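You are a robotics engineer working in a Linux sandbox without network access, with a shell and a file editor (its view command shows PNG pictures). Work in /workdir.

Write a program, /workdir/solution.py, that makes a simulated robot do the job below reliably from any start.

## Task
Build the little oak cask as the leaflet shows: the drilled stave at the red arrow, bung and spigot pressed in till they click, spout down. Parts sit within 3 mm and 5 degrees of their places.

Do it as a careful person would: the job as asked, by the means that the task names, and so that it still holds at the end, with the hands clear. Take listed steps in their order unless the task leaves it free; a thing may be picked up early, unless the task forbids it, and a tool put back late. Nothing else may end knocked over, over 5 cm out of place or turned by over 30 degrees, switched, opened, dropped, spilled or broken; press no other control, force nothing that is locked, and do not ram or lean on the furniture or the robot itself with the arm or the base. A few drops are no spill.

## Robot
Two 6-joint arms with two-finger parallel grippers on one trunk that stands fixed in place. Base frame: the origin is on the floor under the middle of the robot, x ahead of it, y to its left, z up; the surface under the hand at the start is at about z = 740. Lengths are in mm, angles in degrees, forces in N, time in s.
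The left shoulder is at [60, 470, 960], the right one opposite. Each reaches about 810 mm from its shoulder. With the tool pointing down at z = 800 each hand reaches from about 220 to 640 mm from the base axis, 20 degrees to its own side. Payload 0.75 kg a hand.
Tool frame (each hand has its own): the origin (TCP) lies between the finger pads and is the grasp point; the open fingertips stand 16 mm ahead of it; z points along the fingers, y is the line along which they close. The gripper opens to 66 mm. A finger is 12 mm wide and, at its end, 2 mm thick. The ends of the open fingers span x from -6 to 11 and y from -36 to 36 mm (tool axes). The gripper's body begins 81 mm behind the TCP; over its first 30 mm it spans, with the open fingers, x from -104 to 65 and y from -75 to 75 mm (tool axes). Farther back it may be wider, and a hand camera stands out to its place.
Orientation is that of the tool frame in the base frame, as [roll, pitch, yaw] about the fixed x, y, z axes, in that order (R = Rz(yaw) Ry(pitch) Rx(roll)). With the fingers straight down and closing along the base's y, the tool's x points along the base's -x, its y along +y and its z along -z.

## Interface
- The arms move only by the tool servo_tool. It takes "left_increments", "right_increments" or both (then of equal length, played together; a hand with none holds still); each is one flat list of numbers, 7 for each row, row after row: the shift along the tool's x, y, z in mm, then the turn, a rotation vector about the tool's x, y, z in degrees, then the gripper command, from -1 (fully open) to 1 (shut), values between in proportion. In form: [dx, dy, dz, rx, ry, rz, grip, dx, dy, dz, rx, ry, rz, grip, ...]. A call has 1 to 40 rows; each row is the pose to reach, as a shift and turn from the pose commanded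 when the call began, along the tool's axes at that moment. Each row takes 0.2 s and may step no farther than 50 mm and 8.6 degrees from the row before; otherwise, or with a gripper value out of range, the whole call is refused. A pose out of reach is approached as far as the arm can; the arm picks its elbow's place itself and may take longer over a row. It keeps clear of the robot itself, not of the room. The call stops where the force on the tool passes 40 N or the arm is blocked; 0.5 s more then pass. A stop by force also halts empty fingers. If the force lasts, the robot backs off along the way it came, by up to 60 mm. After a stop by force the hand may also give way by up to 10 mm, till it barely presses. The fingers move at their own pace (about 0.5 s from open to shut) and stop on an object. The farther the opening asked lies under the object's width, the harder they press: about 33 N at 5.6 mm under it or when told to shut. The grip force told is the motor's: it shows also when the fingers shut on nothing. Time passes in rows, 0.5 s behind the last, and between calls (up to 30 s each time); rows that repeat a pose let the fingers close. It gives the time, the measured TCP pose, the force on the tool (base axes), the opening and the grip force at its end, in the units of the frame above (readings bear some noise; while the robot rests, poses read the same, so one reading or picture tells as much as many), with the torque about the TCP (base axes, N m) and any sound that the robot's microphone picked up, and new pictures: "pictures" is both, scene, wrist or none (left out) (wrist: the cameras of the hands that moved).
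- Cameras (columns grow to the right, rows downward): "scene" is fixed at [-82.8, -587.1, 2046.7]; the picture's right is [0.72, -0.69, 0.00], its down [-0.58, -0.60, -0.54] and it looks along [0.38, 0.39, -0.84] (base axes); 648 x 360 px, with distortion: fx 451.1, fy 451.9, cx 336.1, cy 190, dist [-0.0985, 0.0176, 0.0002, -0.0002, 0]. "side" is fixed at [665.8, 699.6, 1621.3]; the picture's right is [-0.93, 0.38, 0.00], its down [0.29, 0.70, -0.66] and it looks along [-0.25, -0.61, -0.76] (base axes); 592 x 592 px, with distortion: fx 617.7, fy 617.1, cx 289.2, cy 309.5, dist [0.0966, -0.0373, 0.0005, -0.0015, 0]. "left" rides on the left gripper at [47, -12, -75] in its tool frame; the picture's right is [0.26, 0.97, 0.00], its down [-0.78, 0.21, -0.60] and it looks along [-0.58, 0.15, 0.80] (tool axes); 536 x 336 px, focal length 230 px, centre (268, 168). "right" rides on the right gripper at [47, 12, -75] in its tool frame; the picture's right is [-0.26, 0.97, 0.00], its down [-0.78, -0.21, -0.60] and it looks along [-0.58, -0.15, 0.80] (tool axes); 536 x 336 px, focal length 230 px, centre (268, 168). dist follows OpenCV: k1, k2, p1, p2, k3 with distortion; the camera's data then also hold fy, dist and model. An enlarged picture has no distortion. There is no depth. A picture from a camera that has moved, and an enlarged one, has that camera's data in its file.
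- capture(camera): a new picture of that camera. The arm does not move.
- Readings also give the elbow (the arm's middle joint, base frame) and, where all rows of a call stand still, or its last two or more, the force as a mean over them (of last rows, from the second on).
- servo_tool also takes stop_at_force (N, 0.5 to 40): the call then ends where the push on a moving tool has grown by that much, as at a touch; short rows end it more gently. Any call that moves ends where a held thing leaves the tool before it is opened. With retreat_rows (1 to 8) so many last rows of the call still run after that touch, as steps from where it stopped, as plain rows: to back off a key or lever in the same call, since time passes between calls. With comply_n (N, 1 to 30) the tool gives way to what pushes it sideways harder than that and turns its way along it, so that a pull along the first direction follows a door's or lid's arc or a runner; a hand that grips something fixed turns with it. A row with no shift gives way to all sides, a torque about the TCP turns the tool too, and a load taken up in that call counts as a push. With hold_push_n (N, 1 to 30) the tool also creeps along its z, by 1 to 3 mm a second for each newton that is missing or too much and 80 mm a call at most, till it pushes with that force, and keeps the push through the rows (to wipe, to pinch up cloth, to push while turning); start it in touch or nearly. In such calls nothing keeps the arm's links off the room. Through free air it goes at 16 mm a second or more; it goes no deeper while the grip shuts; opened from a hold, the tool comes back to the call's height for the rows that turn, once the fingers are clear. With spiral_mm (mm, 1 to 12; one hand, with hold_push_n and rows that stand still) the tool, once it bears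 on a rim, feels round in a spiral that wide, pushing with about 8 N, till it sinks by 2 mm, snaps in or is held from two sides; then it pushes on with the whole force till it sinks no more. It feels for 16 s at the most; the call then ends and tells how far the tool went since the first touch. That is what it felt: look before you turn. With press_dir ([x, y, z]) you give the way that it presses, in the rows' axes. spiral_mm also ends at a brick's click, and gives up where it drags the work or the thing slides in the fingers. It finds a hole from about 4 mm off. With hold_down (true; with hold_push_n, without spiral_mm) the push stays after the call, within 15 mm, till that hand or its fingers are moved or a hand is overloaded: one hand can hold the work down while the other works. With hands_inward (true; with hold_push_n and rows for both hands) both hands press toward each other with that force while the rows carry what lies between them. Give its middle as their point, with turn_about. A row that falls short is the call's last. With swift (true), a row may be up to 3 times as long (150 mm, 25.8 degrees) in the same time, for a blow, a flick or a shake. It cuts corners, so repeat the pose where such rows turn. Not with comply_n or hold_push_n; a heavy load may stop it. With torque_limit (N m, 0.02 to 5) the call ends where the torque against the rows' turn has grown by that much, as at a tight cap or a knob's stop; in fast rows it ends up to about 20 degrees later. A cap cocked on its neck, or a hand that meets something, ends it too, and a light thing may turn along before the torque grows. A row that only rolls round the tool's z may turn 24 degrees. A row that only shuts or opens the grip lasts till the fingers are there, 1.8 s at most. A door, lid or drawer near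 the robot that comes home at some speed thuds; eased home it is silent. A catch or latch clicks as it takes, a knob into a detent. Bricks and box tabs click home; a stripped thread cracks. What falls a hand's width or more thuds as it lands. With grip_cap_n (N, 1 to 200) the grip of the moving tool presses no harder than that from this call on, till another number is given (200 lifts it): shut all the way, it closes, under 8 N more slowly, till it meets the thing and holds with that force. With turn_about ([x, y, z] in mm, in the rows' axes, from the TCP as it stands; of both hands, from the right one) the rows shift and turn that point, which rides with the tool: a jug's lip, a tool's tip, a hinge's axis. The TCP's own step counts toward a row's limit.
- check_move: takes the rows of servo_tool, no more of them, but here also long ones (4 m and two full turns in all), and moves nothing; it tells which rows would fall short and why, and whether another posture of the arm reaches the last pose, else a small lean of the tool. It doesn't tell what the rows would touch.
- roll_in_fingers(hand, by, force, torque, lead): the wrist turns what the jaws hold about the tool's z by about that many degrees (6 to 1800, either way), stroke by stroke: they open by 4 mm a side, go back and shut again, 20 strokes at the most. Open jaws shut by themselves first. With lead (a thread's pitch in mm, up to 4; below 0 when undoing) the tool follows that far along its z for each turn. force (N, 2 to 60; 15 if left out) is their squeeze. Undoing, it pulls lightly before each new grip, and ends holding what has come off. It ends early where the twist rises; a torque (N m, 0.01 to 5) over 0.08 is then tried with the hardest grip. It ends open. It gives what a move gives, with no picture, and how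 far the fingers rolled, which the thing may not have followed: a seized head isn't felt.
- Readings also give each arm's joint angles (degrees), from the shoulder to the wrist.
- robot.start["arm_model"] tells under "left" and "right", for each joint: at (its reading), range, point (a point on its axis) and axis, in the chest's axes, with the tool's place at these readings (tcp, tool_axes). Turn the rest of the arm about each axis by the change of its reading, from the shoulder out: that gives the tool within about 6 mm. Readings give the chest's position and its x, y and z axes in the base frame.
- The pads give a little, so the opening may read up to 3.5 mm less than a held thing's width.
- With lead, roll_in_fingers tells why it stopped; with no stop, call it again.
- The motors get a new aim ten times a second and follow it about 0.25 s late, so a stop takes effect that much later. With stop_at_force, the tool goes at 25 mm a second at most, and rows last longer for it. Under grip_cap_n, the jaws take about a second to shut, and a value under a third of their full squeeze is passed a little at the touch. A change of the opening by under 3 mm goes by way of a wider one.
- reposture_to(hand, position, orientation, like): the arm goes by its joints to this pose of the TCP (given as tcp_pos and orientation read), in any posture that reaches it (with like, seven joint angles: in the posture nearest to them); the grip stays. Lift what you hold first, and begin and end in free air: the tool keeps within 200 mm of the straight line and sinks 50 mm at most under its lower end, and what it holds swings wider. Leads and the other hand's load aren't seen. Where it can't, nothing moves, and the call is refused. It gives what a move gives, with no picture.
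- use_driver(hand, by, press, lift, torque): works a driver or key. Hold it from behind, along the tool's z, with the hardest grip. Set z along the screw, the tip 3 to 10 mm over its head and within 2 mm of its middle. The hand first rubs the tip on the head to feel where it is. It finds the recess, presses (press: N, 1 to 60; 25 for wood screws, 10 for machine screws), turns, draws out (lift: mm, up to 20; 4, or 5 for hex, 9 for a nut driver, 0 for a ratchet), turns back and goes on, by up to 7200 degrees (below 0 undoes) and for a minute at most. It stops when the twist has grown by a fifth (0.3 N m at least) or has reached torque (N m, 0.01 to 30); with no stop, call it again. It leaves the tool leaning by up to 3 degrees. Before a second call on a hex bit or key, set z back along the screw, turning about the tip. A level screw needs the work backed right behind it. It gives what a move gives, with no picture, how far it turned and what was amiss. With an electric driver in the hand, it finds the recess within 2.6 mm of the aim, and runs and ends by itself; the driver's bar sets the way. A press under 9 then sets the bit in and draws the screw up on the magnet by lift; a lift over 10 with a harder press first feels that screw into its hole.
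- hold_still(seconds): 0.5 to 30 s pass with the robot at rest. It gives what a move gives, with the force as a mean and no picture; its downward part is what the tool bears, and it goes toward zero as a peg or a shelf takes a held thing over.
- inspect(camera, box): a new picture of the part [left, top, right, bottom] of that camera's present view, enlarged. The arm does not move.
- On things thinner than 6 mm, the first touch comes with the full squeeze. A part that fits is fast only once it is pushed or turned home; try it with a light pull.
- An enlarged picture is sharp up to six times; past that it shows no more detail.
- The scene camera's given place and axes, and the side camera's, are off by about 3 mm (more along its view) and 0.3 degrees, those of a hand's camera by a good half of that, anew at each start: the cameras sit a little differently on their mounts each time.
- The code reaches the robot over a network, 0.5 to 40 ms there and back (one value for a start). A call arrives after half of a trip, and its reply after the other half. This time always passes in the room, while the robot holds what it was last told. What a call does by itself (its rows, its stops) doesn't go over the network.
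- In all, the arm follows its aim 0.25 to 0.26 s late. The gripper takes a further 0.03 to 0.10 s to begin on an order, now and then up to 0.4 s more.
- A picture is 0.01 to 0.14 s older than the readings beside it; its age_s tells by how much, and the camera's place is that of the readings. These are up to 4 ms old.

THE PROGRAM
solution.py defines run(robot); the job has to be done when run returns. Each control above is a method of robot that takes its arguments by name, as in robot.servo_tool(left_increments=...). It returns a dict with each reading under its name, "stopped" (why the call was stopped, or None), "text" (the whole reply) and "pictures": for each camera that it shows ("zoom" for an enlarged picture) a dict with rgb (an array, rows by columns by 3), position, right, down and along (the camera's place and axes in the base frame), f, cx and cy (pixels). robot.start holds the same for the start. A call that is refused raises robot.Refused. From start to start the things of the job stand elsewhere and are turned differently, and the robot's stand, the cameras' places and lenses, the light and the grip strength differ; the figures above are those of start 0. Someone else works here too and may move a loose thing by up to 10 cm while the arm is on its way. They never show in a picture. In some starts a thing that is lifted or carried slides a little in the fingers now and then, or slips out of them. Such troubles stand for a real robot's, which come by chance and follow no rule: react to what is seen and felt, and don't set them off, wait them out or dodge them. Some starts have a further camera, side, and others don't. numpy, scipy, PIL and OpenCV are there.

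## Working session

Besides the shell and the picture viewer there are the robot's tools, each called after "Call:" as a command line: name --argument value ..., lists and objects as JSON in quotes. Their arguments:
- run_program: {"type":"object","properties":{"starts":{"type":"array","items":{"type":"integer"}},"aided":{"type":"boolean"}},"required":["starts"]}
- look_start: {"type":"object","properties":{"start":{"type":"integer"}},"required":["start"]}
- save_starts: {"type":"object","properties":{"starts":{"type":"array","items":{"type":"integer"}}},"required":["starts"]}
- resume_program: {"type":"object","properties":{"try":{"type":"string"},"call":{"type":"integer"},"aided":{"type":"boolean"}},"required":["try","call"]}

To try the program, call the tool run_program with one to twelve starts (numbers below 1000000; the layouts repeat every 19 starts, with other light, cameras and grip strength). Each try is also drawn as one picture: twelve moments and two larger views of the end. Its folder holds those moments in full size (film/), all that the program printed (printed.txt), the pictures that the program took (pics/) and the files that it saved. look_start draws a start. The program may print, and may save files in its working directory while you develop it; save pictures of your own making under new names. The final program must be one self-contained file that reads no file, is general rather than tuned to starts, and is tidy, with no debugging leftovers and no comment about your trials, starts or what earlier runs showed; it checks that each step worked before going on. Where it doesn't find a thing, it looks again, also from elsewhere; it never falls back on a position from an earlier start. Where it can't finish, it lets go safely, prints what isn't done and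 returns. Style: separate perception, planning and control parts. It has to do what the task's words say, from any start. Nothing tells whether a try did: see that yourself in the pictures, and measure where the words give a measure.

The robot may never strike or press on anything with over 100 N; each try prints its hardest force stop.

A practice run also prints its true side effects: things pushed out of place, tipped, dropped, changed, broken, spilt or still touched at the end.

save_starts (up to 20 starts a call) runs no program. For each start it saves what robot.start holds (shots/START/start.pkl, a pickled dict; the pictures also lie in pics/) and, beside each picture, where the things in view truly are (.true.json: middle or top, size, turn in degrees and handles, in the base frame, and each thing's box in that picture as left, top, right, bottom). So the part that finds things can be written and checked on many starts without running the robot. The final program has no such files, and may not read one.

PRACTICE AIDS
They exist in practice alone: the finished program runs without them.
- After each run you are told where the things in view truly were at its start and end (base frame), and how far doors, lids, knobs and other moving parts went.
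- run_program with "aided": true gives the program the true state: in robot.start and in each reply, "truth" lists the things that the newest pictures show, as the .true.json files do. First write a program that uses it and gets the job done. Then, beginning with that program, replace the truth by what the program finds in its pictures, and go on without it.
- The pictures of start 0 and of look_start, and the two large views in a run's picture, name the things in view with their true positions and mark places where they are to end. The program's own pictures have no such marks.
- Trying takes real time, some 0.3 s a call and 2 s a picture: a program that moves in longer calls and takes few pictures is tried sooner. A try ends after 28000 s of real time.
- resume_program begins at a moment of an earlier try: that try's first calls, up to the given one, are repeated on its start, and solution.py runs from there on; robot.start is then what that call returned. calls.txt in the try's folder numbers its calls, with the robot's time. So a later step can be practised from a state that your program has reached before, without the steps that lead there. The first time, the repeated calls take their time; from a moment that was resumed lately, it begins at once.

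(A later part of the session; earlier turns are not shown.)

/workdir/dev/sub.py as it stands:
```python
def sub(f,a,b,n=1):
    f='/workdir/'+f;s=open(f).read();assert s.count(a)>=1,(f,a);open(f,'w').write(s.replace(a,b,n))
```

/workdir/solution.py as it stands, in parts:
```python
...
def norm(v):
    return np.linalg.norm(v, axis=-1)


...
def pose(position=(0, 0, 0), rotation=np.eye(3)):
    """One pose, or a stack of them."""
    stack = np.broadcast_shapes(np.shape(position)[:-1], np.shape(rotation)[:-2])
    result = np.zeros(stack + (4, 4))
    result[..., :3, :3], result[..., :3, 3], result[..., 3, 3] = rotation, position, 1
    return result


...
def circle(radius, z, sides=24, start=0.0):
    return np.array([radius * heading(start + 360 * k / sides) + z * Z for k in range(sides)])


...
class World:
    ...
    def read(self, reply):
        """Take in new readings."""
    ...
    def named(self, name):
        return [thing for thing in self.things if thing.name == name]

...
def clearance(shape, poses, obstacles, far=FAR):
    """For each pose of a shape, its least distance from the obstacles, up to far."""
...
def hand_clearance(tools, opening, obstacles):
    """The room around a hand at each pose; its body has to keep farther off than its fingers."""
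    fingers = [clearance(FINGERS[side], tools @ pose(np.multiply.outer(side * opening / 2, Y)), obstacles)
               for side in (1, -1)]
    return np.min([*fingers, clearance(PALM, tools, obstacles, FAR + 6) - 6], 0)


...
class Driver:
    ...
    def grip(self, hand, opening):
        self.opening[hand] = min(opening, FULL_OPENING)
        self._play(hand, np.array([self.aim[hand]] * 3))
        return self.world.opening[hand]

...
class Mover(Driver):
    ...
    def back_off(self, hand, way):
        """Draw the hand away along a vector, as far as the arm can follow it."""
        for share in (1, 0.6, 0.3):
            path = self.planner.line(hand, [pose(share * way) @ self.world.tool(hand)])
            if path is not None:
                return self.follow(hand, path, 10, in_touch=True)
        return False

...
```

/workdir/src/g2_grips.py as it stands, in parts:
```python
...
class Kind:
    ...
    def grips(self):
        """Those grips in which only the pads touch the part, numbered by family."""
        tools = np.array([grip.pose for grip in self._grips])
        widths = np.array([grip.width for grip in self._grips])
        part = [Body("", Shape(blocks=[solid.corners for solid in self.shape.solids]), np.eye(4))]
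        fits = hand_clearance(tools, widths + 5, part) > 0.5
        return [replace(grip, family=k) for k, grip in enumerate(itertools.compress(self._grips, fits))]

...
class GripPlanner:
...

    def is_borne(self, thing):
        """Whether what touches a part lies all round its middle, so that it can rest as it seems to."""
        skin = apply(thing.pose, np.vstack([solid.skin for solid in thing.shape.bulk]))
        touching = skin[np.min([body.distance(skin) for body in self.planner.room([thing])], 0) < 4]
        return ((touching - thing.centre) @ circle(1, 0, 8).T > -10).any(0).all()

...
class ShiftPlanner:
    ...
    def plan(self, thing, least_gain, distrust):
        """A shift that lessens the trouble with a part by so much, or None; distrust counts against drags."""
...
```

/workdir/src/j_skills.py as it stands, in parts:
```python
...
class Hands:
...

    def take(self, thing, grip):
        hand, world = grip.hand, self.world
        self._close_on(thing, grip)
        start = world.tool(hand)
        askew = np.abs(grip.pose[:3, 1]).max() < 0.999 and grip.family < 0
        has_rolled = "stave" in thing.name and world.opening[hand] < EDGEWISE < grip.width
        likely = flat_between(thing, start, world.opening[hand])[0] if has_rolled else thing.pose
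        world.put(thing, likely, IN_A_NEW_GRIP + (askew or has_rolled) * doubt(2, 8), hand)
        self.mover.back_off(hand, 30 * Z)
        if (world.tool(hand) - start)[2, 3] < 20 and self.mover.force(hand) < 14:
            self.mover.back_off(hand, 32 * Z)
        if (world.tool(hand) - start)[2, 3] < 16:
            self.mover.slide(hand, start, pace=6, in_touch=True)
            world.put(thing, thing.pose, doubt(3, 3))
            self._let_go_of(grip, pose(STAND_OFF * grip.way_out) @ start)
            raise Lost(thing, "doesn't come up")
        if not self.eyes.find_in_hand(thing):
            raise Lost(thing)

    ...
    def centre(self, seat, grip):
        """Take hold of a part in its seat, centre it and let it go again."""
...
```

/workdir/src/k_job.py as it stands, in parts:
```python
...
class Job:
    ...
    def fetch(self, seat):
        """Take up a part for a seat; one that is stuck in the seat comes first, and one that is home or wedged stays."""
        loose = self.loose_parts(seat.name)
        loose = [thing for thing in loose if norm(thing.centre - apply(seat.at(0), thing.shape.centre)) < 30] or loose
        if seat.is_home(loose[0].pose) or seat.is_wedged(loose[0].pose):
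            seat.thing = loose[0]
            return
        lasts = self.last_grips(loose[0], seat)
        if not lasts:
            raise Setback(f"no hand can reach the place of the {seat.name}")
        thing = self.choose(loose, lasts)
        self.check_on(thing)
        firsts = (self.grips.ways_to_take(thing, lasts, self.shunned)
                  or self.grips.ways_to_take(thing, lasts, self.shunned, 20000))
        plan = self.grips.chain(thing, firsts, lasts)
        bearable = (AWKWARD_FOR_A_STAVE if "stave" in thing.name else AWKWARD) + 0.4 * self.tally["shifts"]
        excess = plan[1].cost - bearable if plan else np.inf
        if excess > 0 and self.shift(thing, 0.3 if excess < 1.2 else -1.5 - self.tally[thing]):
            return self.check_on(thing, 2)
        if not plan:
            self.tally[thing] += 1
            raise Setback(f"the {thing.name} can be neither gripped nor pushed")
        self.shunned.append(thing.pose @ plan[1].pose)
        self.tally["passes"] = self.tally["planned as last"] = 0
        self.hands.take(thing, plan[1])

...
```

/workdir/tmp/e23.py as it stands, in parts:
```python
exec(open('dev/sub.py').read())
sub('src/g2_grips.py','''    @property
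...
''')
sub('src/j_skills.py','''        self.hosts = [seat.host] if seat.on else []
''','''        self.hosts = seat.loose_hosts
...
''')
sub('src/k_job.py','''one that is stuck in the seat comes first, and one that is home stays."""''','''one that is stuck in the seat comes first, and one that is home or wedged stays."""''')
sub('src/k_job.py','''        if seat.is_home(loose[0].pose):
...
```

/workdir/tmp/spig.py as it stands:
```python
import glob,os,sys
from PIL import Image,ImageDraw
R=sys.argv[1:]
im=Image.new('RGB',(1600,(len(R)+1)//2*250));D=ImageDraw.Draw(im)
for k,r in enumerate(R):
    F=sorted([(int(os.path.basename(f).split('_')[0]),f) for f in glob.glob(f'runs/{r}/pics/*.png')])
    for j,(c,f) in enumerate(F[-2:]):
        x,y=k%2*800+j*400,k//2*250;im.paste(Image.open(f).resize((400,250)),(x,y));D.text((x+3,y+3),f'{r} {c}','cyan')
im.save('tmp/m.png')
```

View /workdir/tmp/m.png

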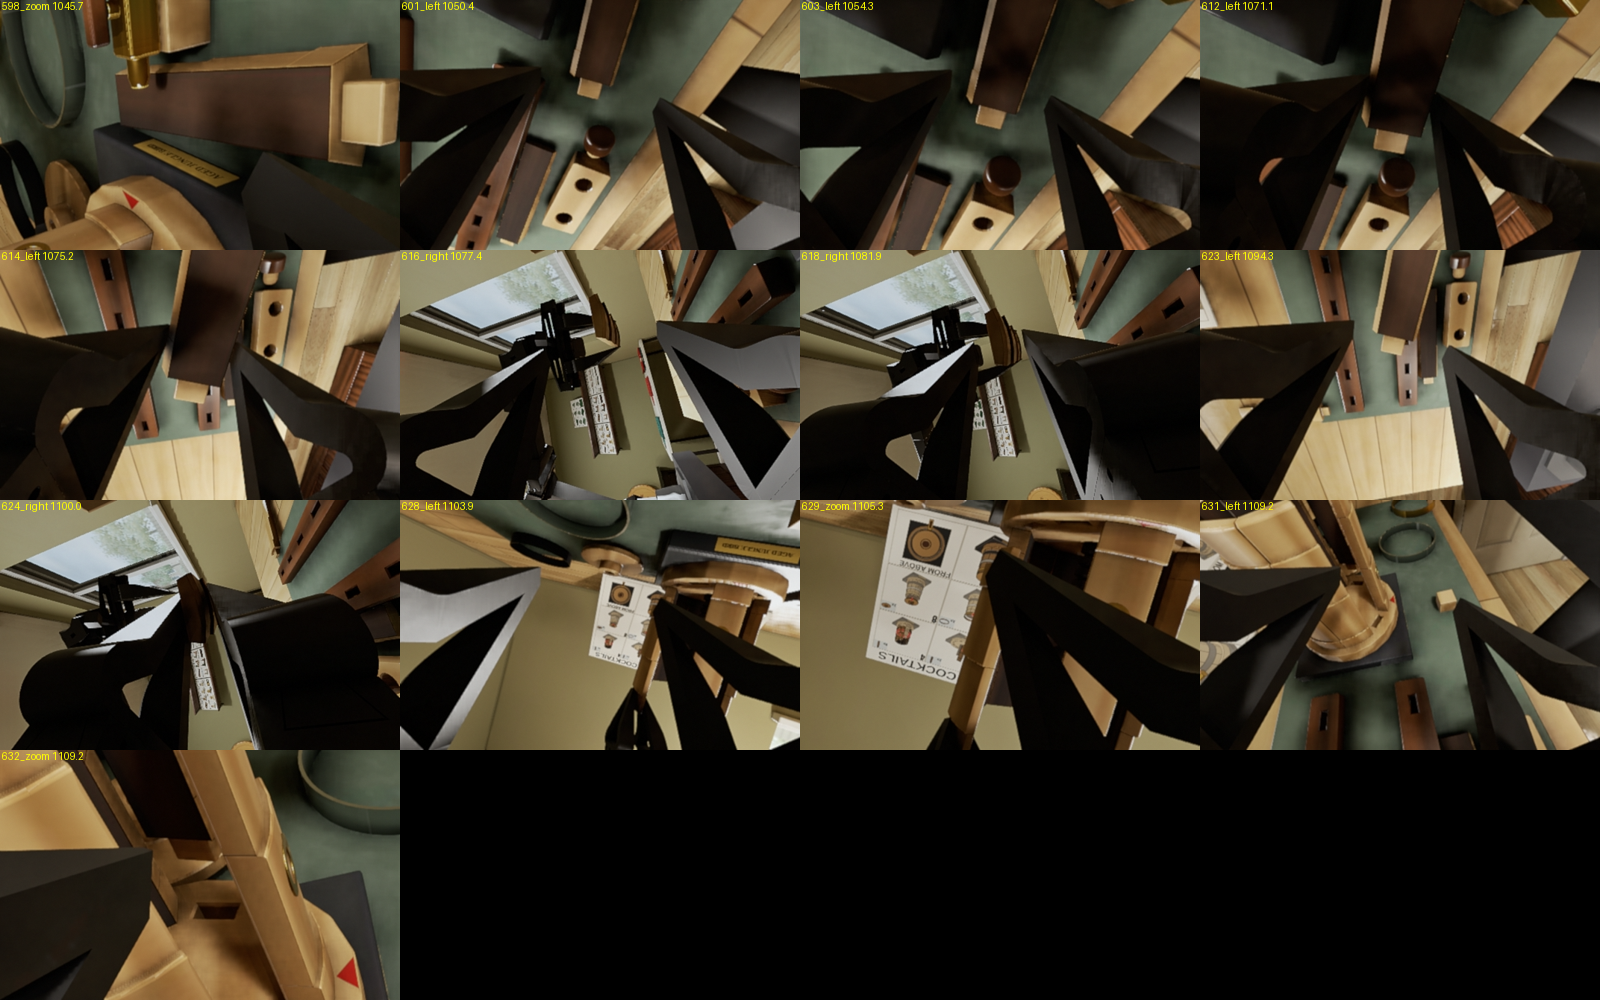

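```bash
cd /workdir && grep -n "def back_off" -A22 src/h_control.py; grep -n "def slide" -A26 src/h_control.py; grep -n "def clearance" -A22 src/*.py; grep -n "def hand_clearance" -A16 src/*.py; grep -n "def room(" -A14 src/*.py; grep -n "^FAR\|FAR =\|FAR," src/*.py | head -5; grep -n "def circle" -A5 src/*.py; cat dev/mock.py; sed -n 1,30p src/c_kit.py; grep -n "^SPIGOT\b\|^SPIGOT =" -A6 src/c_kit.py; grep -n "^KINDS" -A22 src/*.py
```

```text
247:    def back_off(self, hand, way):
248-        """Draw the hand away along a vector, as far as the arm can follow it."""
249-        for share in (1, 0.6, 0.3):
250-            path = self.planner.line(hand, [pose(share * way) @ self.world.tool(hand)])
251-            if path is not None:
252-                return self.follow(hand, path, 10, in_touch=True)
253-        return False
254-
255-    def land(self, hand, start, tool):
256-        """Come to a pose from about a start, with every joint running: one that is to move just a little sticks."""
257-        world = self.world
258-        first, goal = world.posture(hand, np.array([start, tool]))
259-        ways = np.where(np.abs(goal - first) > 0.15, np.sign(goal - first), list(itertools.product((1, -1), repeat=6)))
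260-        firsts = goal - ways * np.maximum(np.abs(goal - first), LEAST_STEP)
261-        points = np.vstack([FINGERTIPS, *[apply(inv(world.tool(hand)) @ thing.pose, thing.shape.corners)
262-                                          for thing in world.held_by(hand)]])
263-        stray = norm(apply(world.reach(hand, firsts)[0], points) - apply(start, points)).max(1)
264-        if not self.follow(hand, [firsts[stray.argmin()], goal], 4.5):
265-            raise Setback(f"the {hand} hand was stopped")
239:    def slide(self, hand, *tools, pace=12.0, **options):
240-        """Lead the tool straight through these poses."""
241-        path = self.planner.line(hand, tools)
242-        if path is None:
243-            raise Setback(f"the {hand} arm can't follow a line")
244-        if not self.follow(hand, path, pace, **options):
245-            raise Setback(f"the {hand} hand was stopped")
246-
247-    def back_off(self, hand, way):
248-        """Draw the hand away along a vector, as far as the arm can follow it."""
249-        for share in (1, 0.6, 0.3):
250-            path = self.planner.line(hand, [pose(share * way) @ self.world.tool(hand)])
251-            if path is not None:
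252-                return self.follow(hand, path, 10, in_touch=True)
253-        return False
254-
255-    def land(self, hand, start, tool):
256-        """Come to a pose from about a start, with every joint running: one that is to move just a little sticks."""
257-        world = self.world
258-        first, goal = world.posture(hand, np.array([start, tool]))
259-        ways = np.where(np.abs(goal - first) > 0.15, np.sign(goal - first), list(itertools.product((1, -1), repeat=6)))
260-        firsts = goal - ways * np.maximum(np.abs(goal - first), LEAST_STEP)
261-        points = np.vstack([FINGERTIPS, *[apply(inv(world.tool(hand)) @ thing.pose, thing.shape.corners)
262-                                          for thing in world.held_by(hand)]])
263-        stray = norm(apply(world.reach(hand, firsts)[0], points) - apply(start, points)).max(1)
264-        if not self.follow(hand, [firsts[stray.argmin()], goal], 4.5):
265-            raise Setback(f"the {hand} hand was stopped")
src/g1_plan.py:14:def clearance(shape, poses, obstacles, far=FAR):
src/g1_plan.py-15-    """For each pose of a shape, its least distance from the obstacles, up to far."""
src/g1_plan.py-16-    least = np.full(len(poses), far)
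src/g1_plan.py-17-    middles = apply(poses, shape.centre)
src/g1_plan.py-18-    for obstacle in obstacles:
src/g1_plan.py-19-        margin = obstacle.margin
src/g1_plan.py-20-        near = np.flatnonzero(norm(middles - obstacle.centre) - margin < shape.radius + obstacle.shape.radius + far)
src/g1_plan.py-21-        if not len(near):
src/g1_plan.py-22-            continue
src/g1_plan.py-23-        relative = inv(obstacle.pose) @ poses[near]
src/g1_plan.py-24-        for piece in shape.bulk:
src/g1_plan.py-25-            centres = apply(relative, piece.centre)
src/g1_plan.py-26-            for solid in obstacle.shape.bulk:
src/g1_plan.py-27-                close = (solid.distance(centres) - margin < piece.radius + least[near]) & (least[near] > -6 - margin)
src/g1_plan.py-28-                if close.any():
src/g1_plan.py-29-                    found = solid.distance(apply(relative[close], piece.skin)).min(1) - margin
src/g1_plan.py-30-                    least[near[close]] = np.minimum(least[near[close]], found)
src/g1_plan.py-31-    return least
src/g1_plan.py-32-
src/g1_plan.py-33-
src/g1_plan.py-34-def hand_clearance(tools, opening, obstacles):
src/g1_plan.py-35-    """The room around a hand at each pose; its body has to keep farther off than its fingers."""
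src/g1_plan.py-36-    fingers = [clearance(FINGERS[side], tools @ pose(np.multiply.outer(side * opening / 2, Y)), obstacles)
src/g1_plan.py:34:def hand_clearance(tools, opening, obstacles):
src/g1_plan.py-35-    """The room around a hand at each pose; its body has to keep farther off than its fingers."""
src/g1_plan.py-36-    fingers = [clearance(FINGERS[side], tools @ pose(np.multiply.outer(side * opening / 2, Y)), obstacles)
src/g1_plan.py-37-               for side in (1, -1)]
src/g1_plan.py-38-    return np.min([*fingers, clearance(PALM, tools, obstacles, FAR + 6) - 6], 0)
src/g1_plan.py-39-
src/g1_plan.py-40-
src/g1_plan.py-41-class Planner:
src/g1_plan.py-42-    def __init__(self, world):
src/g1_plan.py-43-        self.world = world
src/g1_plan.py-44-        self.random = np.random.default_rng(1)
src/g1_plan.py-45-        self.unseen_height = STAVE_HEIGHT
src/g1_plan.py-46-
src/g1_plan.py-47-    def room(self, without=()):
src/g1_plan.py-48-        """The floor, and then everything else that is in nobody's hand.
src/g1_plan.py-49-
src/g1_plan.py-50-        A part that is left out and that seems to reach into the floor shows how much lower the floor is there.
src/g1_plan.py:47:    def room(self, without=()):
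src/g1_plan.py-48-        """The floor, and then everything else that is in nobody's hand.
src/g1_plan.py-49-
src/g1_plan.py-50-        A part that is left out and that seems to reach into the floor shows how much lower the floor is there.
src/g1_plan.py-51-        """
src/g1_plan.py-52-        kit = self.world.kit
src/g1_plan.py-53-        floor = Body("floor", FLOOR, kit.pose)
src/g1_plan.py-54-        sunk = min([0, *[floor.distance(apply(thing.pose, thing.shape.corners)).min() for thing in without]])
src/g1_plan.py-55-        return [floor.grown(max(sunk, -5)), Body("fixtures", FIXTURES, kit.pose), Body("walls", WALLS, kit.pose),
src/g1_plan.py-56-                *[thing for thing in self.world.things if thing.holder is None and thing not in (kit, *without)]]
src/g1_plan.py-57-
src/g1_plan.py-58-    def other_arm(self, hand):
src/g1_plan.py-59-        """The other arm and what that holds."""
src/g1_plan.py-60-        return [body.grown(ARM_MARGIN) for body in self.world.arm(OTHER[hand])] + self.world.held_by(OTHER[hand])
src/g1_plan.py-61-
src/g1_plan.py:7:FAR = 25.0
src/a_geom.py:119:def circle(radius, z, sides=24, start=0.0):
src/a_geom.py-120-    return np.array([radius * heading(start + 360 * k / sides) + z * Z for k in range(sides)])
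src/a_geom.py-121-
src/a_geom.py-122-
src/a_geom.py-123-def lathe(profile, sides=24, start=0.0):
src/a_geom.py-124-    """The corners of a round body, from (radius, z) pairs."""
# offline dry run of the whole job: ideal arms, belief = truth.  usage: mock.py layout [first seat] [press]
exec(open('/workdir/dev/lib.py').read());exec(open('/workdir/dev/fake.py').read())
import traceback
s=int(sys.argv[1]);first=int(sys.argv[2]) if len(sys.argv)>2 else 0;PRESS=len(sys.argv)>3
st=pickle.load(open(f'/workdir/shots/{s}/start.pkl','rb'))
class Mock:
    class Refused(Exception):pass
    start=st;t=0;calls=0;pics=0;width=0
    def __init__(m):
        m.q=dict(REST);m.cmd={h:forward(h,REST[h])[0] for h in HANDS};m.w={h:66. for h in HANDS}
    def reply(m):
        r=dict(stopped=None,text='',clock=m.t);m.calls+=1
        for h in HANDS:
            p=forward(h,m.q[h])[0];r.update({h+'_tcp_pos':p[:3,3],h+'_orientation':Rotation.from_matrix(p[:3,:3]).as_euler('xyz',degrees=True),h+'_gripper_width':m.w[h],h+'_force':[0,0,0]})
        return r
    def servo_tool(m,**k):
        (key,inc),=k.items();h=key.split('_')[0];R=np.reshape(inc,(-1,7));assert len(R)<=40 and np.abs(R[:,6]).max()<=1
        P=pose(R[:,:3],rot(R[:,3:6]));mm,dg=gap(np.vstack([np.eye(4)[None],P[:-1]]),P)
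        if mm.max()>50 or dg.max()>8.6:raise m.Refused(f'step {mm.max()} {dg.max()}')
        for p in P:
            a=backward(h,m.cmd[h]@p);m.q[h]=np.clip(m.q[h],a-FRICTION_LAG,a+FRICTION_LAG)
        m.cmd[h]=m.cmd[h]@P[-1];m.t+=.2*len(R)+.5;o=(1-R[-1,6])*33
        m.w[h]=o if o>1 else (m.w[h] if J.world.held_by(h) else m.width);return m.reply()
    def reposture_to(m,hand,**k):m.cmd[hand]=forward(hand,m.q[hand])[0];return m.reply()
robot=Mock();J=Job(robot);w=J.world;f=fake_world(s);w.kit.anchor=f.kit.anchor;w.read(robot.reply());J.mover.aim=dict(w.joints)
for t in f.things[1:]:w.add(t.name,t.shape,t.pose,doubt(1,1))
if not w.named('bung'):w.add('bung',BUNG,w.kit.pose@HOMES['bung'],doubt(1,1))
J.planner.unseen_height=12
def pic(self,c,around=None):robot.pics+=1;return self.outlook(c)
Driver.picture=pic
World.measure=lambda self,name,view,thing,*a,**k:Fit(thing.pose,doubt(.2,.2),50,.7,100,50)
World.doubt_between=lambda *a:.3
def locate(views,body,*a,**k):return Fit(body.pose,doubt(.2,.2),50-body.pose[2,3]*.001,.7,100,50)
Eyes.check_ends=lambda *a:False
done=set()
def fis(self,seat,views):
    h=0
    if PRESS and seat not in done and not seat.is_filled:
        h=seat.perches[1] if seat.name not in HOOPS else seat.engage-(150-73 if seat.name=='iron hoop' else 150-123.3 if seat.name=='steel hoop' else 8)
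    return Fit(w.on_kit(seat.at(h)),doubt(.2,.2),50,.7,100)
Eyes._fit_in_seat=fis
_c=Hands._close_on
def c(self,thing,grip):
    robot.width=grip.width-1;print(f'   grip {grip.hand} c{grip.cost:.1f} f{grip.family} w{grip.width:.0f}',end='');return _c(self,thing,grip)
Hands._close_on=c
_p=Hands.press
def p(self,thing,touch,*a):
    robot.width=0;print(f'   push {touch.hand}',end='');done.update(x for x in J.seats if x.thing is thing);return _p(self,thing,touch,*a)
Hands.press=p
_i=Insertion.run
def i(self,*a):print(f'   insert {self.hand} c{self.placing.cost:.1f} s{self.placing.short:.1f} o{self.placing.opening:.0f} tilt{angle(self.tool_at(0)[:3,2],-Z):.0f}',end='');return _i(self,*a)
Insertion.run=i
_l=Driver.lean
def l(self,hand,tool,point,force):
    r=_l(self,hand,tool,point,0*force);self.clicks+=norm(force)>6.5;return r
Driver.lean=l
_ff=first_finds
def first_finds(s,n):
    r=_ff(s,n)
    if len(r)<n:print(f' [views {len(r)}/{n}]',end='')
    return r
for k,seat in enumerate(J.seats):
    if k<first:
        t=[t for t in w.named(seat.name) if not t.seated][0];w.put(t,seat.at(0),doubt(.2,.2));seat.thing=t;w.count_as_seated(t);continue
    t0,T0=time.process_time(),robot.t;print(k,seat.name,end='')
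    ok=J.persist(J.advance,seat);print(f' | {ok} cpu {time.process_time()-t0:.0f} sim {robot.t-T0:.0f}',flush=True)
    if not ok:break
    if seat is J.stages[0][-1] or seat is J.stages[1][-1]:J.persist(J.review,J.stages[seat is J.stages[1][-1]])
J.persist(J.withdraw);print('sim',round(robot.t),'calls',robot.calls,'pics',robot.pics,'cpu',round(time.process_time()))


# ======================================================================================
# The shapes of the kit and of the robot.
# ======================================================================================

# The kit's own frame has its origin in the middle of the base, just under the slots' chamfers.
BASE_TOP, MAT_LEVEL, TABLE_LEVEL, TABLE_EDGE = 0.7, -39.3, -49.3, -239.7
SLOT_RADIUS, TAP_SLOT = 52.6, 180
STAVE_HEIGHT, TENON_LENGTH, STAVE_INSIDE = 150, 14, -7.1
STAVE_STEPS = ((62.8, 0, 17), (60.2, 17, 73), (57.6, 73, 123.3), (55, 123.3, 150))
TAP_HOLE = np.array([7.6, 0, 54.6])
RACK_SLOTS = np.array([[x, 244.5 + 54 * k, -21.8] for x in (-69.9, 35.2) for k in range(-2, 3)])
STICK_HOLDER, SPIGOT_REST = np.array([-160, 243, -36.0]), np.array([-134.4, 0, -10.1])


def kit_shapes():
    """The kit as the cameras see it; the base, racks and holders alone; the mat and the table alone."""
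    slot = rectangle(3.75, 9.25, 0) + SLOT_RADIUS * X
    marks = [(apply(turn(36 * k * Z), slot), Z) for k in range(10)]
    marks += [(circle(9.4, 0, 16), Z), (np.array([[-62, 0, 0], [-72, 9.5, 0], [-72, -9.5, 0]]), Z),
              (rectangle(154.2, 409.7, MAT_LEVEL) - 45.5 * X, Z), (circle(8.8, -17.8, 16) + [-160, 187.1, 0], Z)]
    solids = [lathe([(71.9, 0), (71.9, -19.8)], 20, 9), box(-79.6, 79.6, -79.6, 79.6, MAT_LEVEL, -19.8),
              box(-180, -140, 165.2, 265, MAT_LEVEL, -17.8), box(-159.3, -135.5, -11.8, 11.8, MAT_LEVEL, -17.8)]
    solids += [box(x - 17.9, x + 17.9, 109.4, 378.9, MAT_LEVEL, -21.8) for x in set(RACK_SLOTS[:, 0])]
    marks += [(rectangle(4, 9.7, 0) + slot, Z) for slot in RACK_SLOTS]
    marks += [(np.array([[TABLE_EDGE, y, TABLE_LEVEL] for y in (-440, 440)]), np.array([Z, -Z]))]
    blocks = [box(-199.7, 108.7, -409.7, 409.7, TABLE_LEVEL, MAT_LEVEL),
              box(TABLE_EDGE, 600, -900, 900, TABLE_LEVEL - 40, TABLE_LEVEL)]
    return Shape(solids, marks, blocks, 4), Shape(blocks=solids), Shape(blocks=blocks)
src/g2_grips.py:137:KINDS = {
src/g2_grips.py-138-    "stick": Kind(STICK, [grip for height in (60, 85, 108) for grip in grips_about(height * Z, Y, 17.2, (7,))
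src/g2_grips.py-139-                          if height > 100 or abs(grip.pose[2, 2]) < 0.8], [90 * X], 30),
src/g2_grips.py-140-    "tap stave": Kind(TAP_STAVE, stave_grips()),
src/g2_grips.py-141-    "stave": Kind(STAVE, stave_grips()),
src/g2_grips.py-142-    **{name: hoop_kind(shape) for name, shape in HOOPS.items()},
src/g2_grips.py-143-    "lid": Kind(LID, grips_about(17.5 * Z, Y, 40, (8, 5)), [0 * X, 180 * X], 30),
src/g2_grips.py-144-    "bung": Kind(BUNG, grips_about(8 * Z, Y, 27.8, (8, 5)), [0 * X, 68 * X, 180 * X], 30),
src/g2_grips.py-145-    "spigot": Kind(SPIGOT, grips_about([-21, 0, 2], Y, 15.2, (6, 3)) + grips_about([-15, 0, 7.1], Z, 29.5, (5, 2), 1),
src/g2_grips.py-146-                   [0 * X, 90 * X, -90 * X, 180 * X, 90 * Y, -90 * Y]),
src/g2_grips.py-147-}
src/g2_grips.py-148-
src/g2_grips.py-149-
src/g2_grips.py-150-@dataclass(eq=False)
src/g2_grips.py-151-class Seat:
src/g2_grips.py-152-    """Where a part belongs: its pose on the kit, or on the part of another seat, and how it gets there.
src/g2_grips.py-153-
src/g2_grips.py-154-    It enters along way, with tip first, for a length of engage; before that it comes from aside.
src/g2_grips.py-155-    It may be let go short of the seat by any of shorts, and may get caught at any of perches.
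src/g2_grips.py-156-    A part with play has to be centred by sight; one that clicks is pressed with one of clicking after another.
src/g2_grips.py-157-    thing is the part that has been let go here.
src/g2_grips.py-158-    """
src/g2_grips.py-159-    name: str
```

```bash
cd /workdir && cat > tmp/ed.py <<'E'
exec(open('dev/sub.py').read())
sub('src/g2_grips.py' if 0 else F('g2_grips.py'), '''    def is_borne(self, thing):''', '''    def ways_up(self, thing, grip):
        """The steps that lift a part; one that lies under the spigot is first drawn out, lest it knock that off."""
        spigots = [other for other in self.world.named("spigot") if other.centre[2] > thing.centre[2] + 5]
        obstacles = self.planner.room([thing])[1:]

        def headroom(poses):
            return np.min([clearance(thing.shape, pose(rise * Z) @ poses, spigots) for rise in range(6, 49, 6)], 0)

        def room(poses):
            return np.minimum(clearance(thing.shape, poses, obstacles), hand_clearance(poses @ grip.pose, grip.width, obstacles))

        if headroom(thing.pose[None])[0] > 6:
            return [30 * Z]
        shifts = np.vstack([circle(radius, 3, 16) for radius in (12, 24, 36, 50, 70, 95)])
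        on_the_way = np.min([room(pose(share * shifts) @ thing.pose) for share in (0.25, 0.5, 0.75, 1)], 0)
        costs = norm(shifts) / 40 + np.maximum(4 - on_the_way, 0) + np.maximum(11 - headroom(pose(shifts) @ thing.pose), 0)
        return [shifts[costs.argmin()], 30 * Z]

    def is_borne(self, thing):''')
sub(F('j_skills.py'), '''    def take(self, thing, grip):
''', '''    def take(self, thing, grip, ways_up):
''')
sub(F('j_skills.py'), '''        self.mover.back_off(hand, 30 * Z)
        if (world''', '''        for way in ways_up:
            self.mover.back_off(hand, way)
        if (world''')
sub(F('k_job.py'), '''self.hands.take(thing, plan[1])''', '''self.hands.take(thing, plan[1], self.grips.ways_up(thing, plan[1]))''')
E
cat dev/sub.py; cat dev/lib.py | head -20; cat dev/fake.py; grep -n "\.take(" src/*.py; tail -5 runs/034_start105/log.txt | cut -c1-200; tail -3 runs/033_start105/log.txt | cut -c1-200; tail -3 runs/033_start105/printed.txt runs/034_start105/printed.txt | cut -c1-200; awk '{print length}' solution.py | sort -n | tail -1
```

```text
def sub(f,a,b,n=1):
    f='/workdir/'+f;s=open(f).read();assert s.count(a)>=1,(f,a);open(f,'w').write(s.replace(a,b,n))
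import os
os.environ['OPENBLAS_NUM_THREADS']='1'
import glob,pickle,time,sys,json
exec(compile(''.join(open(f).read() for f in sorted(glob.glob('/workdir/src/*.py'))),'/workdir/tmp/all.py','exec'))
open('/workdir/tmp/all.py','w').write(''.join(open(f).read() for f in sorted(glob.glob('/workdir/src/*.py'))))
np.set_printoptions(precision=2,suppress=True,linewidth=170)
exec(open('/workdir/dev/draw.py').read())
def truth(s):
    out={}
    for f in glob.glob(f'/workdir/shots/{s%19}/pics/*.true.json'):
        for t in json.load(open(f))['things']: out[t['name'],tuple(t['centre'])]=t
    return list(out.values())
def true_base(s):
    return [np.array(t['centre'][:2]+[789.5])-[-160,243,0] for t in truth(s) if t['name']=='charred stick'][0]
# an offline world for a layout, from the truth (needs dev/lib.py)
def fake_world(s):
    st=pickle.load(open(f'/workdir/shots/{s}/start.pkl','rb'));w=World(st);base=true_base(s)
    w.kit.anchor=pose(base);w._refresh();T={t['name']:t for t in truth(s)};sp=doubt(1,1)
    w.joints=dict(REST)
    run=glob.glob(f'/workdir/runs/01[013]_start{s}')[0];d=pickle.load(open(run+'/v009.pkl','rb'))['things']
    w.add('leaflet',LEAFLET,w.kit.pose@inv(d[0][1])@d[1][1],sp)
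    w.add('stick',STICK,w.kit.pose@pose(STICK_HOLDER),sp);w.add('spigot',SPIGOT,w.kit.pose@pose(SPIGOT_REST),sp)
    for g,t in zip(pickle.load(open(f'/workdir/dev/gt{s}.pkl','rb')),[t for t in truth(s) if 'stave' in t['name']]):
        n='tap stave' if t['name']=='tap stave' else 'stave';w.add(n,KINDS[n].shape,w.kit.pose@g,sp)
    for n,m in [(n,n) for n in HOOPS]+[('lid','cask lid'),('bung','cork bung')]:
        if m in T:
            sh=KINDS[n].shape;R=turn(T[m]['yaw']*Z)@turn((T[m]['tilt'] if n=='bung' else 0)*X)
            w.add(n,sh,pose(np.array(T[m]['centre'])+(Z*2 if n in HOOPS and T[m]['tilt'] else 0))@R@pose(-sh.centre),sp)
    return w
def load_run(run,idx):
    V=[load_view(f'{run}/v{k:03d}.pkl') for k in idx if os.path.exists(f'{run}/v{k:03d}.pkl')]
    for v in V:
        b=inv(v.d['things'][0][1]);v.pose=b@v.pose;v.occluders=[Body(o.name,o.shape,b@o.pose) for o in v.occluders]
    return V,[Body('kit',KIT,np.eye(4)),Body('leaflet',LEAFLET,b@v.d['things'][1][1])]
src/f_find.py:134:            met = maps.ravel().take((layer * maps.shape[1] + v) * maps.shape[2] + u)
src/k_job.py:103:        self.hands.take(thing, plan[1])
 117  227.4    18  v57 scene f2643 | kit 104/0.77/104 d0.0,0.0 | lid 53/0.59/53 d0.1,0.0 | bung 5/0.40/5 d0.5,0.1
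 117  227.4    18  miss [7.52 0.24 0.21] tip [-0.16  0.18  7.52] rot [-0.05 -0.21] sd 0.37
 119  230.0    18  grip right 40.0 -> 40.3 F [2.6, 1.7, -0.8]
 120  232.3    18  == CK bung S(0) seated 1
 120  232.3    18  END 240 MB 295 s {'capture': (30, 29), 'reposture_to': (2, 1), 'servo_tool': (61, 220), 'inspect': (27, 27)} 2 2 {'OPENBLAS_NUM_THREADS': '1', 'OMP_NUM_THREADS': '1'}
 172  360.5    32  v85 side f1755 | kit 74/0.71/74 d0.1,0.0
 172  360.5    32  == CK bung S(0) seated 1
 172  360.5    32  END 333 MB 347 s {'capture': (46, 41), 'reposture_to': (2, 1), 'servo_tool': (85, 240), 'inspect': (39, 35)} 2 2 {'OPENBLAS_NUM_THREADS': '1', 'OMP_NUM_THREADS': '1'}
135
tail: option used in invalid context -- 3
```

```bash
cd /workdir && sed -i "1a F=lambda n:'src/'+n" tmp/ed.py && python tmp/ed.py && sed -e "s/^for k,seat in enumerate(J.seats):/_w=GripPlanner.ways_up\ndef wu(s,t,g):\n    r=_w(s,t,g);print(' ways',r,end='');return r\nGripPlanner.ways_up=wu\nt=w.named('stave')[-1];a=turn(4*Z)@turn(90*X)@turn(-90*Z);a=pose([-120,140,0])@a;a=pose((MAT_LEVEL-apply(a,STAVE.corners)[:,2].min())*Z)@a;w.put(t,w.kit.pose@a,doubt(1,1));print(apply(a,STAVE.corners).min(0),apply(a,STAVE.corners).max(0))\nfor k,seat in enumerate(J.seats[:11]):/" dev/mock.py > tmp/mock2.py && (timeout 35 python tmp/mock2.py 3 10 > tmp/a.txt 2>&1 & timeout 35 python dev/mock.py 3 15 > tmp/b.txt 2>&1; wait); cat tmp/a.txt tmp/b.txt; cat src/*.py > solution.py; cp solution.py old/solution_036.py; python tmp/spig.py 035_start110 035_start111 035_start113
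```

```text
[-138.73  -10.78  -39.3 ] [-93.13 154.59 -22.  ]
10 stave ways [array([ 0., 36.,  3.]), array([ 0.,  0., 30.])]   grip left c1.2 f-1 w36   grip right c3.3 f538 w9   insert right c2.5 s0.0 o22 tilt30 | True cpu 6 sim 60
sim 82 calls 38 pics 27 cpu 8
15 bung   grip right c1.4 f61 w28   insert right c0.2 s0.0 o40 tilt45 | True cpu 2 sim 50
16 spigot   grip right c0.2 f42 w15   insert right c0.2 s0.0 o28 tilt30 | True cpu 2 sim 51
sim 139 calls 51 pics 32 cpu 5
```

Call:
run_program --starts '[114,115,116,117,118]'

```text
start 114: the program ran to its end; ended at 1483 s after 930 calls; force stops 0; side effects: none; picture: runs/036_start114/film.png
truly, at the start (base frame, mm): tap stave middle [447.0, 170.0, 836.0], turned -90.0 degrees; oak stave middle [474.0, 140.0, 776.0], turned -72.0 degrees; oak stave middle [507.0, 350.0, 758.0], turned -176.0 degrees; oak stave middle [672.0, 308.0, 755.0], turned -89.0 degrees; oak stave middle [552.0, 224.0, 836.0], turned -90.0 degrees; oak stave middle [628.0, 254.0, 763.0], turned 154.0 degrees; oak stave middle [639.0, 70.0, 753.0], turned 31.0 degrees; oak stave middle [397.0, 364.0, 756.0], turned 121.0 degrees; oak stave middle [412.0, 404.0, 764.0], turned -169.0 degrees; oak stave middle [460.0, 228.0, 774.0], turned 80.0 degrees; iron hoop middle [566.0, -406.0, 760.0], turned 19.0 degrees; steel hoop middle [359.0, -115.0, 758.0], turned 96.0 degrees; brass hoop middle [355.0, -335.0, 758.0], turned -30.0 degrees; charred stick middle [358.0, 223.0, 813.0], turned -90.0 degrees; cask lid middle [600.0, -199.0, 766.0], turned -16.0 degrees; cork bung middle [321.0, 145.0, 764.0], turned -43.0 degrees
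truly, at the end (base frame, mm): tap stave middle [464.0, -20.0, 858.0], turned -90.0 degrees; oak stave middle [561.0, 12.0, 858.0], turned 126.0 degrees; oak stave middle [535.0, -70.0, 858.0], turned 17.0 degrees; oak stave middle [475.0, -51.0, 858.0], turned -55.0 degrees; oak stave middle [571.0, -20.0, 858.0], turned 90.0 degrees; oak stave middle [475.0, 12.0, 858.0], turned -126.0 degrees; oak stave middle [502.0, -70.0, 858.0], turned -19.0 degrees; oak stave middle [502.0, 31.0, 858.0], turned -162.0 degrees; oak stave middle [535.0, 31.0, 858.0], turned 162.0 degrees; oak stave middle [561.0, -51.0, 858.0], turned 54.0 degrees; iron hoop middle [517.0, -19.0, 818.0], turned 130.0 degrees; steel hoop middle [518.0, -20.0, 872.0], turned 126.0 degrees; brass hoop middle [518.0, -20.0, 922.0], turned 41.0 degrees; charred stick middle [519.0, -19.0, 835.0], turned -67.0 degrees; cask lid middle [520.0, -20.0, 948.0], turned -14.0 degrees; cork bung middle [520.0, -20.0, 964.0], turned -125.0 degrees
The cask is built.

start 115: the program ran to its end; ended at 1895 s after 1065 calls; force stops 0; side effects: none; picture: runs/036_start115/film.png
truly, at the start (base frame, mm): tap stave middle [497.0, 220.0, 836.0], turned -90.0 degrees; oak stave middle [547.0, 224.0, 771.0], turned 178.0 degrees; oak stave middle [576.0, 464.0, 768.0], turned 139.0 degrees; oak stave middle [733.0, 327.0, 762.0], turned -88.0 degrees; oak stave middle [602.0, 274.0, 836.0], turned -90.0 degrees; oak stave middle [663.0, 300.0, 760.0], turned -141.0 degrees; oak stave middle [675.0, 240.0, 766.0], turned 164.0 degrees; oak stave middle [471.0, 536.0, 749.0], turned -5.0 degrees; oak stave middle [611.0, 449.0, 756.0], turned -79.0 degrees; oak stave middle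 [548.0, 243.0, 756.0], turned -168.0 degrees; iron hoop middle [601.0, -386.0, 759.0], turned 52.0 degrees; steel hoop middle [403.0, -165.0, 758.0], turned -122.0 degrees; brass hoop middle [426.0, -365.0, 758.0], turned 6.0 degrees; charred stick middle [408.0, 273.0, 813.0], turned -90.0 degrees; cask lid middle [592.0, -197.0, 766.0], turned -59.0 degrees; cork bung middle [445.0, 217.0, 764.0], turned -34.0 degrees
truly, at the end (base frame, mm): tap stave middle [514.0, 31.0, 858.0], turned -90.0 degrees; oak stave middle [611.0, 62.0, 858.0], turned 126.0 degrees; oak stave middle [611.0, -1.0, 858.0], turned 55.0 degrees; oak stave middle [551.0, -20.0, 858.0], turned -19.0 degrees; oak stave middle [621.0, 31.0, 858.0], turned 91.0 degrees; oak stave middle [525.0, 62.0, 858.0], turned -126.0 degrees; oak stave middle [524.0, -1.0, 858.0], turned -54.0 degrees; oak stave middle [584.0, -20.0, 858.0], turned 18.0 degrees; oak stave middle [584.0, 81.0, 858.0], turned 161.0 degrees; oak stave middle [552.0, 81.0, 858.0], turned -162.0 degrees; iron hoop middle [568.0, 30.0, 818.0], turned 23.0 degrees; steel hoop middle [567.0, 30.0, 872.0], turned 174.0 degrees; brass hoop middle [567.0, 30.0, 922.0], turned -58.0 degrees; charred stick middle [568.0, 30.0, 835.0], turned -153.0 degrees; cask lid middle [567.0, 31.0, 948.0], turned -76.0 degrees; cork bung middle [567.0, 31.0, 964.0], turned -93.0 degrees
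Setback: the stave isn't where it was.
The cask is built.

start 116: the program ran to its end; ended at 1445 s after 902 calls; force stops 0; side effects: none; picture: runs/036_start116/film.png
truly, at the start (base frame, mm): tap stave middle [447.0, 220.0, 836.0], turned -90.0 degrees; oak stave middle [401.0, 135.0, 756.0], turned -176.0 degrees; oak stave middle [614.0, 399.0, 768.0], turned -82.0 degrees; oak stave middle [606.0, 324.0, 756.0], turned -174.0 degrees; oak stave middle [500.0, 279.0, 756.0], turned 11.0 degrees; oak stave middle [667.0, 259.0, 755.0], turned -45.0 degrees; oak stave middle [637.0, 111.0, 757.0], turned -151.0 degrees; oak stave middle [446.0, 529.0, 749.0], turned 6.0 degrees; oak stave middle [447.0, 328.0, 836.0], turned -90.0 degrees; oak stave middle [352.0, 379.0, 758.0], turned 32.0 degrees; iron hoop middle [640.0, -321.0, 758.0], turned -70.0 degrees; steel hoop middle [401.0, -150.0, 758.0], turned -90.0 degrees; brass hoop middle [369.0, -300.0, 758.0], turned -13.0 degrees; charred stick middle [358.0, 273.0, 813.0], turned -90.0 degrees; cask lid middle [551.0, -145.0, 766.0], turned -90.0 degrees; cork bung middle [298.0, 231.0, 754.0], turned 41.0 degrees
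truly, at the end (base frame, mm): tap stave middle [464.0, 30.0, 858.0], turned -89.0 degrees; oak stave middle [475.0, 62.0, 858.0], turned -126.0 degrees; oak stave middle [561.0, 61.0, 858.0], turned 126.0 degrees; oak stave middle [535.0, 81.0, 858.0], turned 161.0 degrees; oak stave middle [475.0, -1.0, 858.0], turned -55.0 degrees; oak stave middle [502.0, 81.0, 858.0], turned -163.0 degrees; oak stave middle [535.0, -21.0, 858.0], turned 17.0 degrees; oak stave middle [502.0, -21.0, 858.0], turned -19.0 degrees; oak stave middle [572.0, 31.0, 858.0], turned 90.0 degrees; oak stave middle [561.0, -1.0, 858.0], turned 55.0 degrees; iron hoop middle [518.0, 30.0, 818.0], turned 15.0 degrees; steel hoop middle [517.0, 30.0, 872.0], turned -86.0 degrees; brass hoop middle [517.0, 30.0, 922.0], turned -103.0 degrees; charred stick middle [517.0, 30.0, 835.0], turned 120.0 degrees; cask lid middle [518.0, 30.0, 948.0], turned -92.0 degrees; cork bung middle [518.0, 30.0, 964.0], turned -116.0 degrees
Setback: the stick has slid in the fingers.
The cask is built.

start 117: the program ran to its end; ended at 1542 s after 951 calls; force stops 0; side effects: none; picture: runs/036_start117/film.png
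truly, at the start (base frame, mm): tap stave middle [447.0, 120.0, 836.0], turned -90.0 degrees; oak stave middle [445.0, 21.0, 766.0], turned -88.0 degrees; oak stave middle [600.0, 325.0, 756.0], turned 38.0 degrees; oak stave middle [552.0, 228.0, 836.0], turned -90.0 degrees; oak stave middle [490.0, 257.0, 756.0], turned -172.0 degrees; oak stave middle [500.0, 198.0, 773.0], turned -169.0 degrees; oak stave middle [645.0, 87.0, 789.0], turned 103.0 degrees; oak stave middle [405.0, 393.0, 746.0], turned 117.0 degrees; oak stave middle [403.0, 349.0, 754.0], turned 118.0 degrees; oak stave middle [447.0, 174.0, 836.0], turned -90.0 degrees; iron hoop middle [548.0, -435.0, 760.0], turned 79.0 degrees; steel hoop middle [359.0, -235.0, 758.0], turned 86.0 degrees; brass hoop middle [340.0, -442.0, 756.0], turned -22.0 degrees; charred stick middle [358.0, 173.0, 813.0], turned -90.0 degrees; cask lid middle [554.0, -257.0, 766.0], turned -176.0 degrees; cork bung middle [358.0, 117.0, 771.0], turned -90.0 degrees
truly, at the end (base frame, mm): tap stave middle [464.0, -70.0, 858.0], turned -90.0 degrees; oak stave middle [535.0, -121.0, 858.0], turned 18.0 degrees; oak stave middle [502.0, -19.0, 858.0], turned -162.0 degrees; oak stave middle [562.0, -39.0, 858.0], turned 126.0 degrees; oak stave middle [475.0, -102.0, 858.0], turned -54.0 degrees; oak stave middle [535.0, -19.0, 858.0], turned 162.0 degrees; oak stave middle [562.0, -101.0, 858.0], turned 55.0 degrees; oak stave middle [475.0, -39.0, 858.0], turned -126.0 degrees; oak stave middle [502.0, -121.0, 858.0], turned -18.0 degrees; oak stave middle [572.0, -70.0, 858.0], turned 90.0 degrees; iron hoop middle [519.0, -71.0, 818.0], turned 164.0 degrees; steel hoop middle [518.0, -70.0, 872.0], turned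 29.0 degrees; brass hoop middle [518.0, -70.0, 922.0], turned -138.0 degrees; charred stick middle [519.0, -70.0, 835.0], turned 175.0 degrees; cask lid middle [519.0, -69.0, 948.0], turned -178.0 degrees; cork bung middle [519.0, -69.0, 964.0], turned -83.0 degrees
Setback: the stick has slid in the fingers.
Setback: the stave isn't where it was.
The cask is built.

start 118: the program ran to its end; ended at 1715 s after 1043 calls; force stops 0; side effects: none; picture: runs/036_start118/film.png
truly, at the start (base frame, mm): tap stave middle [447.0, 220.0, 836.0], turned -90.0 degrees; oak stave middle [570.0, 230.0, 776.0], turned -71.0 degrees; oak stave middle [634.0, 492.0, 746.0], turned 89.0 degrees; oak stave middle [642.0, 479.0, 759.0], turned -179.0 degrees; oak stave middle [601.0, 372.0, 758.0], turned 15.0 degrees; oak stave middle [656.0, 313.0, 749.0], turned 5.0 degrees; oak stave middle [649.0, 161.0, 780.0], turned -85.0 degrees; oak stave middle [331.0, 470.0, 748.0], turned 81.0 degrees; oak stave middle [580.0, 336.0, 773.0], turned 80.0 degrees; oak stave middle [487.0, 362.0, 767.0], turned -178.0 degrees; iron hoop middle [610.0, -334.0, 758.0], turned 124.0 degrees; steel hoop middle [401.0, -150.0, 758.0], turned -90.0 degrees; brass hoop middle [338.0, -348.0, 756.0], turned -123.0 degrees; charred stick middle [358.0, 273.0, 813.0], turned -90.0 degrees; cask lid middle [582.0, -143.0, 766.0], turned -3.0 degrees; cork bung middle [381.0, 166.0, 762.0], turned -28.0 degrees
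truly, at the end (base frame, mm): tap stave middle [464.0, 31.0, 858.0], turned -90.0 degrees; oak stave middle [561.0, 62.0, 858.0], turned 126.0 degrees; oak stave middle [475.0, -1.0, 858.0], turned -54.0 degrees; oak stave middle [534.0, 81.0, 858.0], turned 162.0 degrees; oak stave middle [535.0, -20.0, 858.0], turned 17.0 degrees; oak stave middle [501.0, -20.0, 858.0], turned -18.0 degrees; oak stave middle [571.0, 31.0, 858.0], turned 91.0 degrees; oak stave middle [475.0, 62.0, 858.0], turned -126.0 degrees; oak stave middle [561.0, -1.0, 858.0], turned 54.0 degrees; oak stave middle [501.0, 81.0, 858.0], turned -162.0 degrees; iron hoop middle [518.0, 31.0, 818.0], turned 75.0 degrees; steel hoop middle [517.0, 30.0, 872.0], turned -32.0 degrees; brass hoop middle [517.0, 30.0, 922.0], turned 70.0 degrees; charred stick middle [518.0, 30.0, 835.0], turned -48.0 degrees; cask lid middle [518.0, 31.0, 948.0], turned -9.0 degrees; cork bung middle [518.0, 31.0, 964.0], turned -56.0 degrees
Setback: the stick has slid in the fingers.
Setback: the stave isn't to be seen.
Setback: the stave isn't where it was.
Setback: the stave has shifted.
Setback: the bung has slid in the fingers.
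The cask is built.
```

```bash
cd /workdir && python tmp/spig.py 035_start110 035_start111 035_start113 036_start114 036_start115 036_start116 036_start117 036_start118
```

```text
(no output)
```

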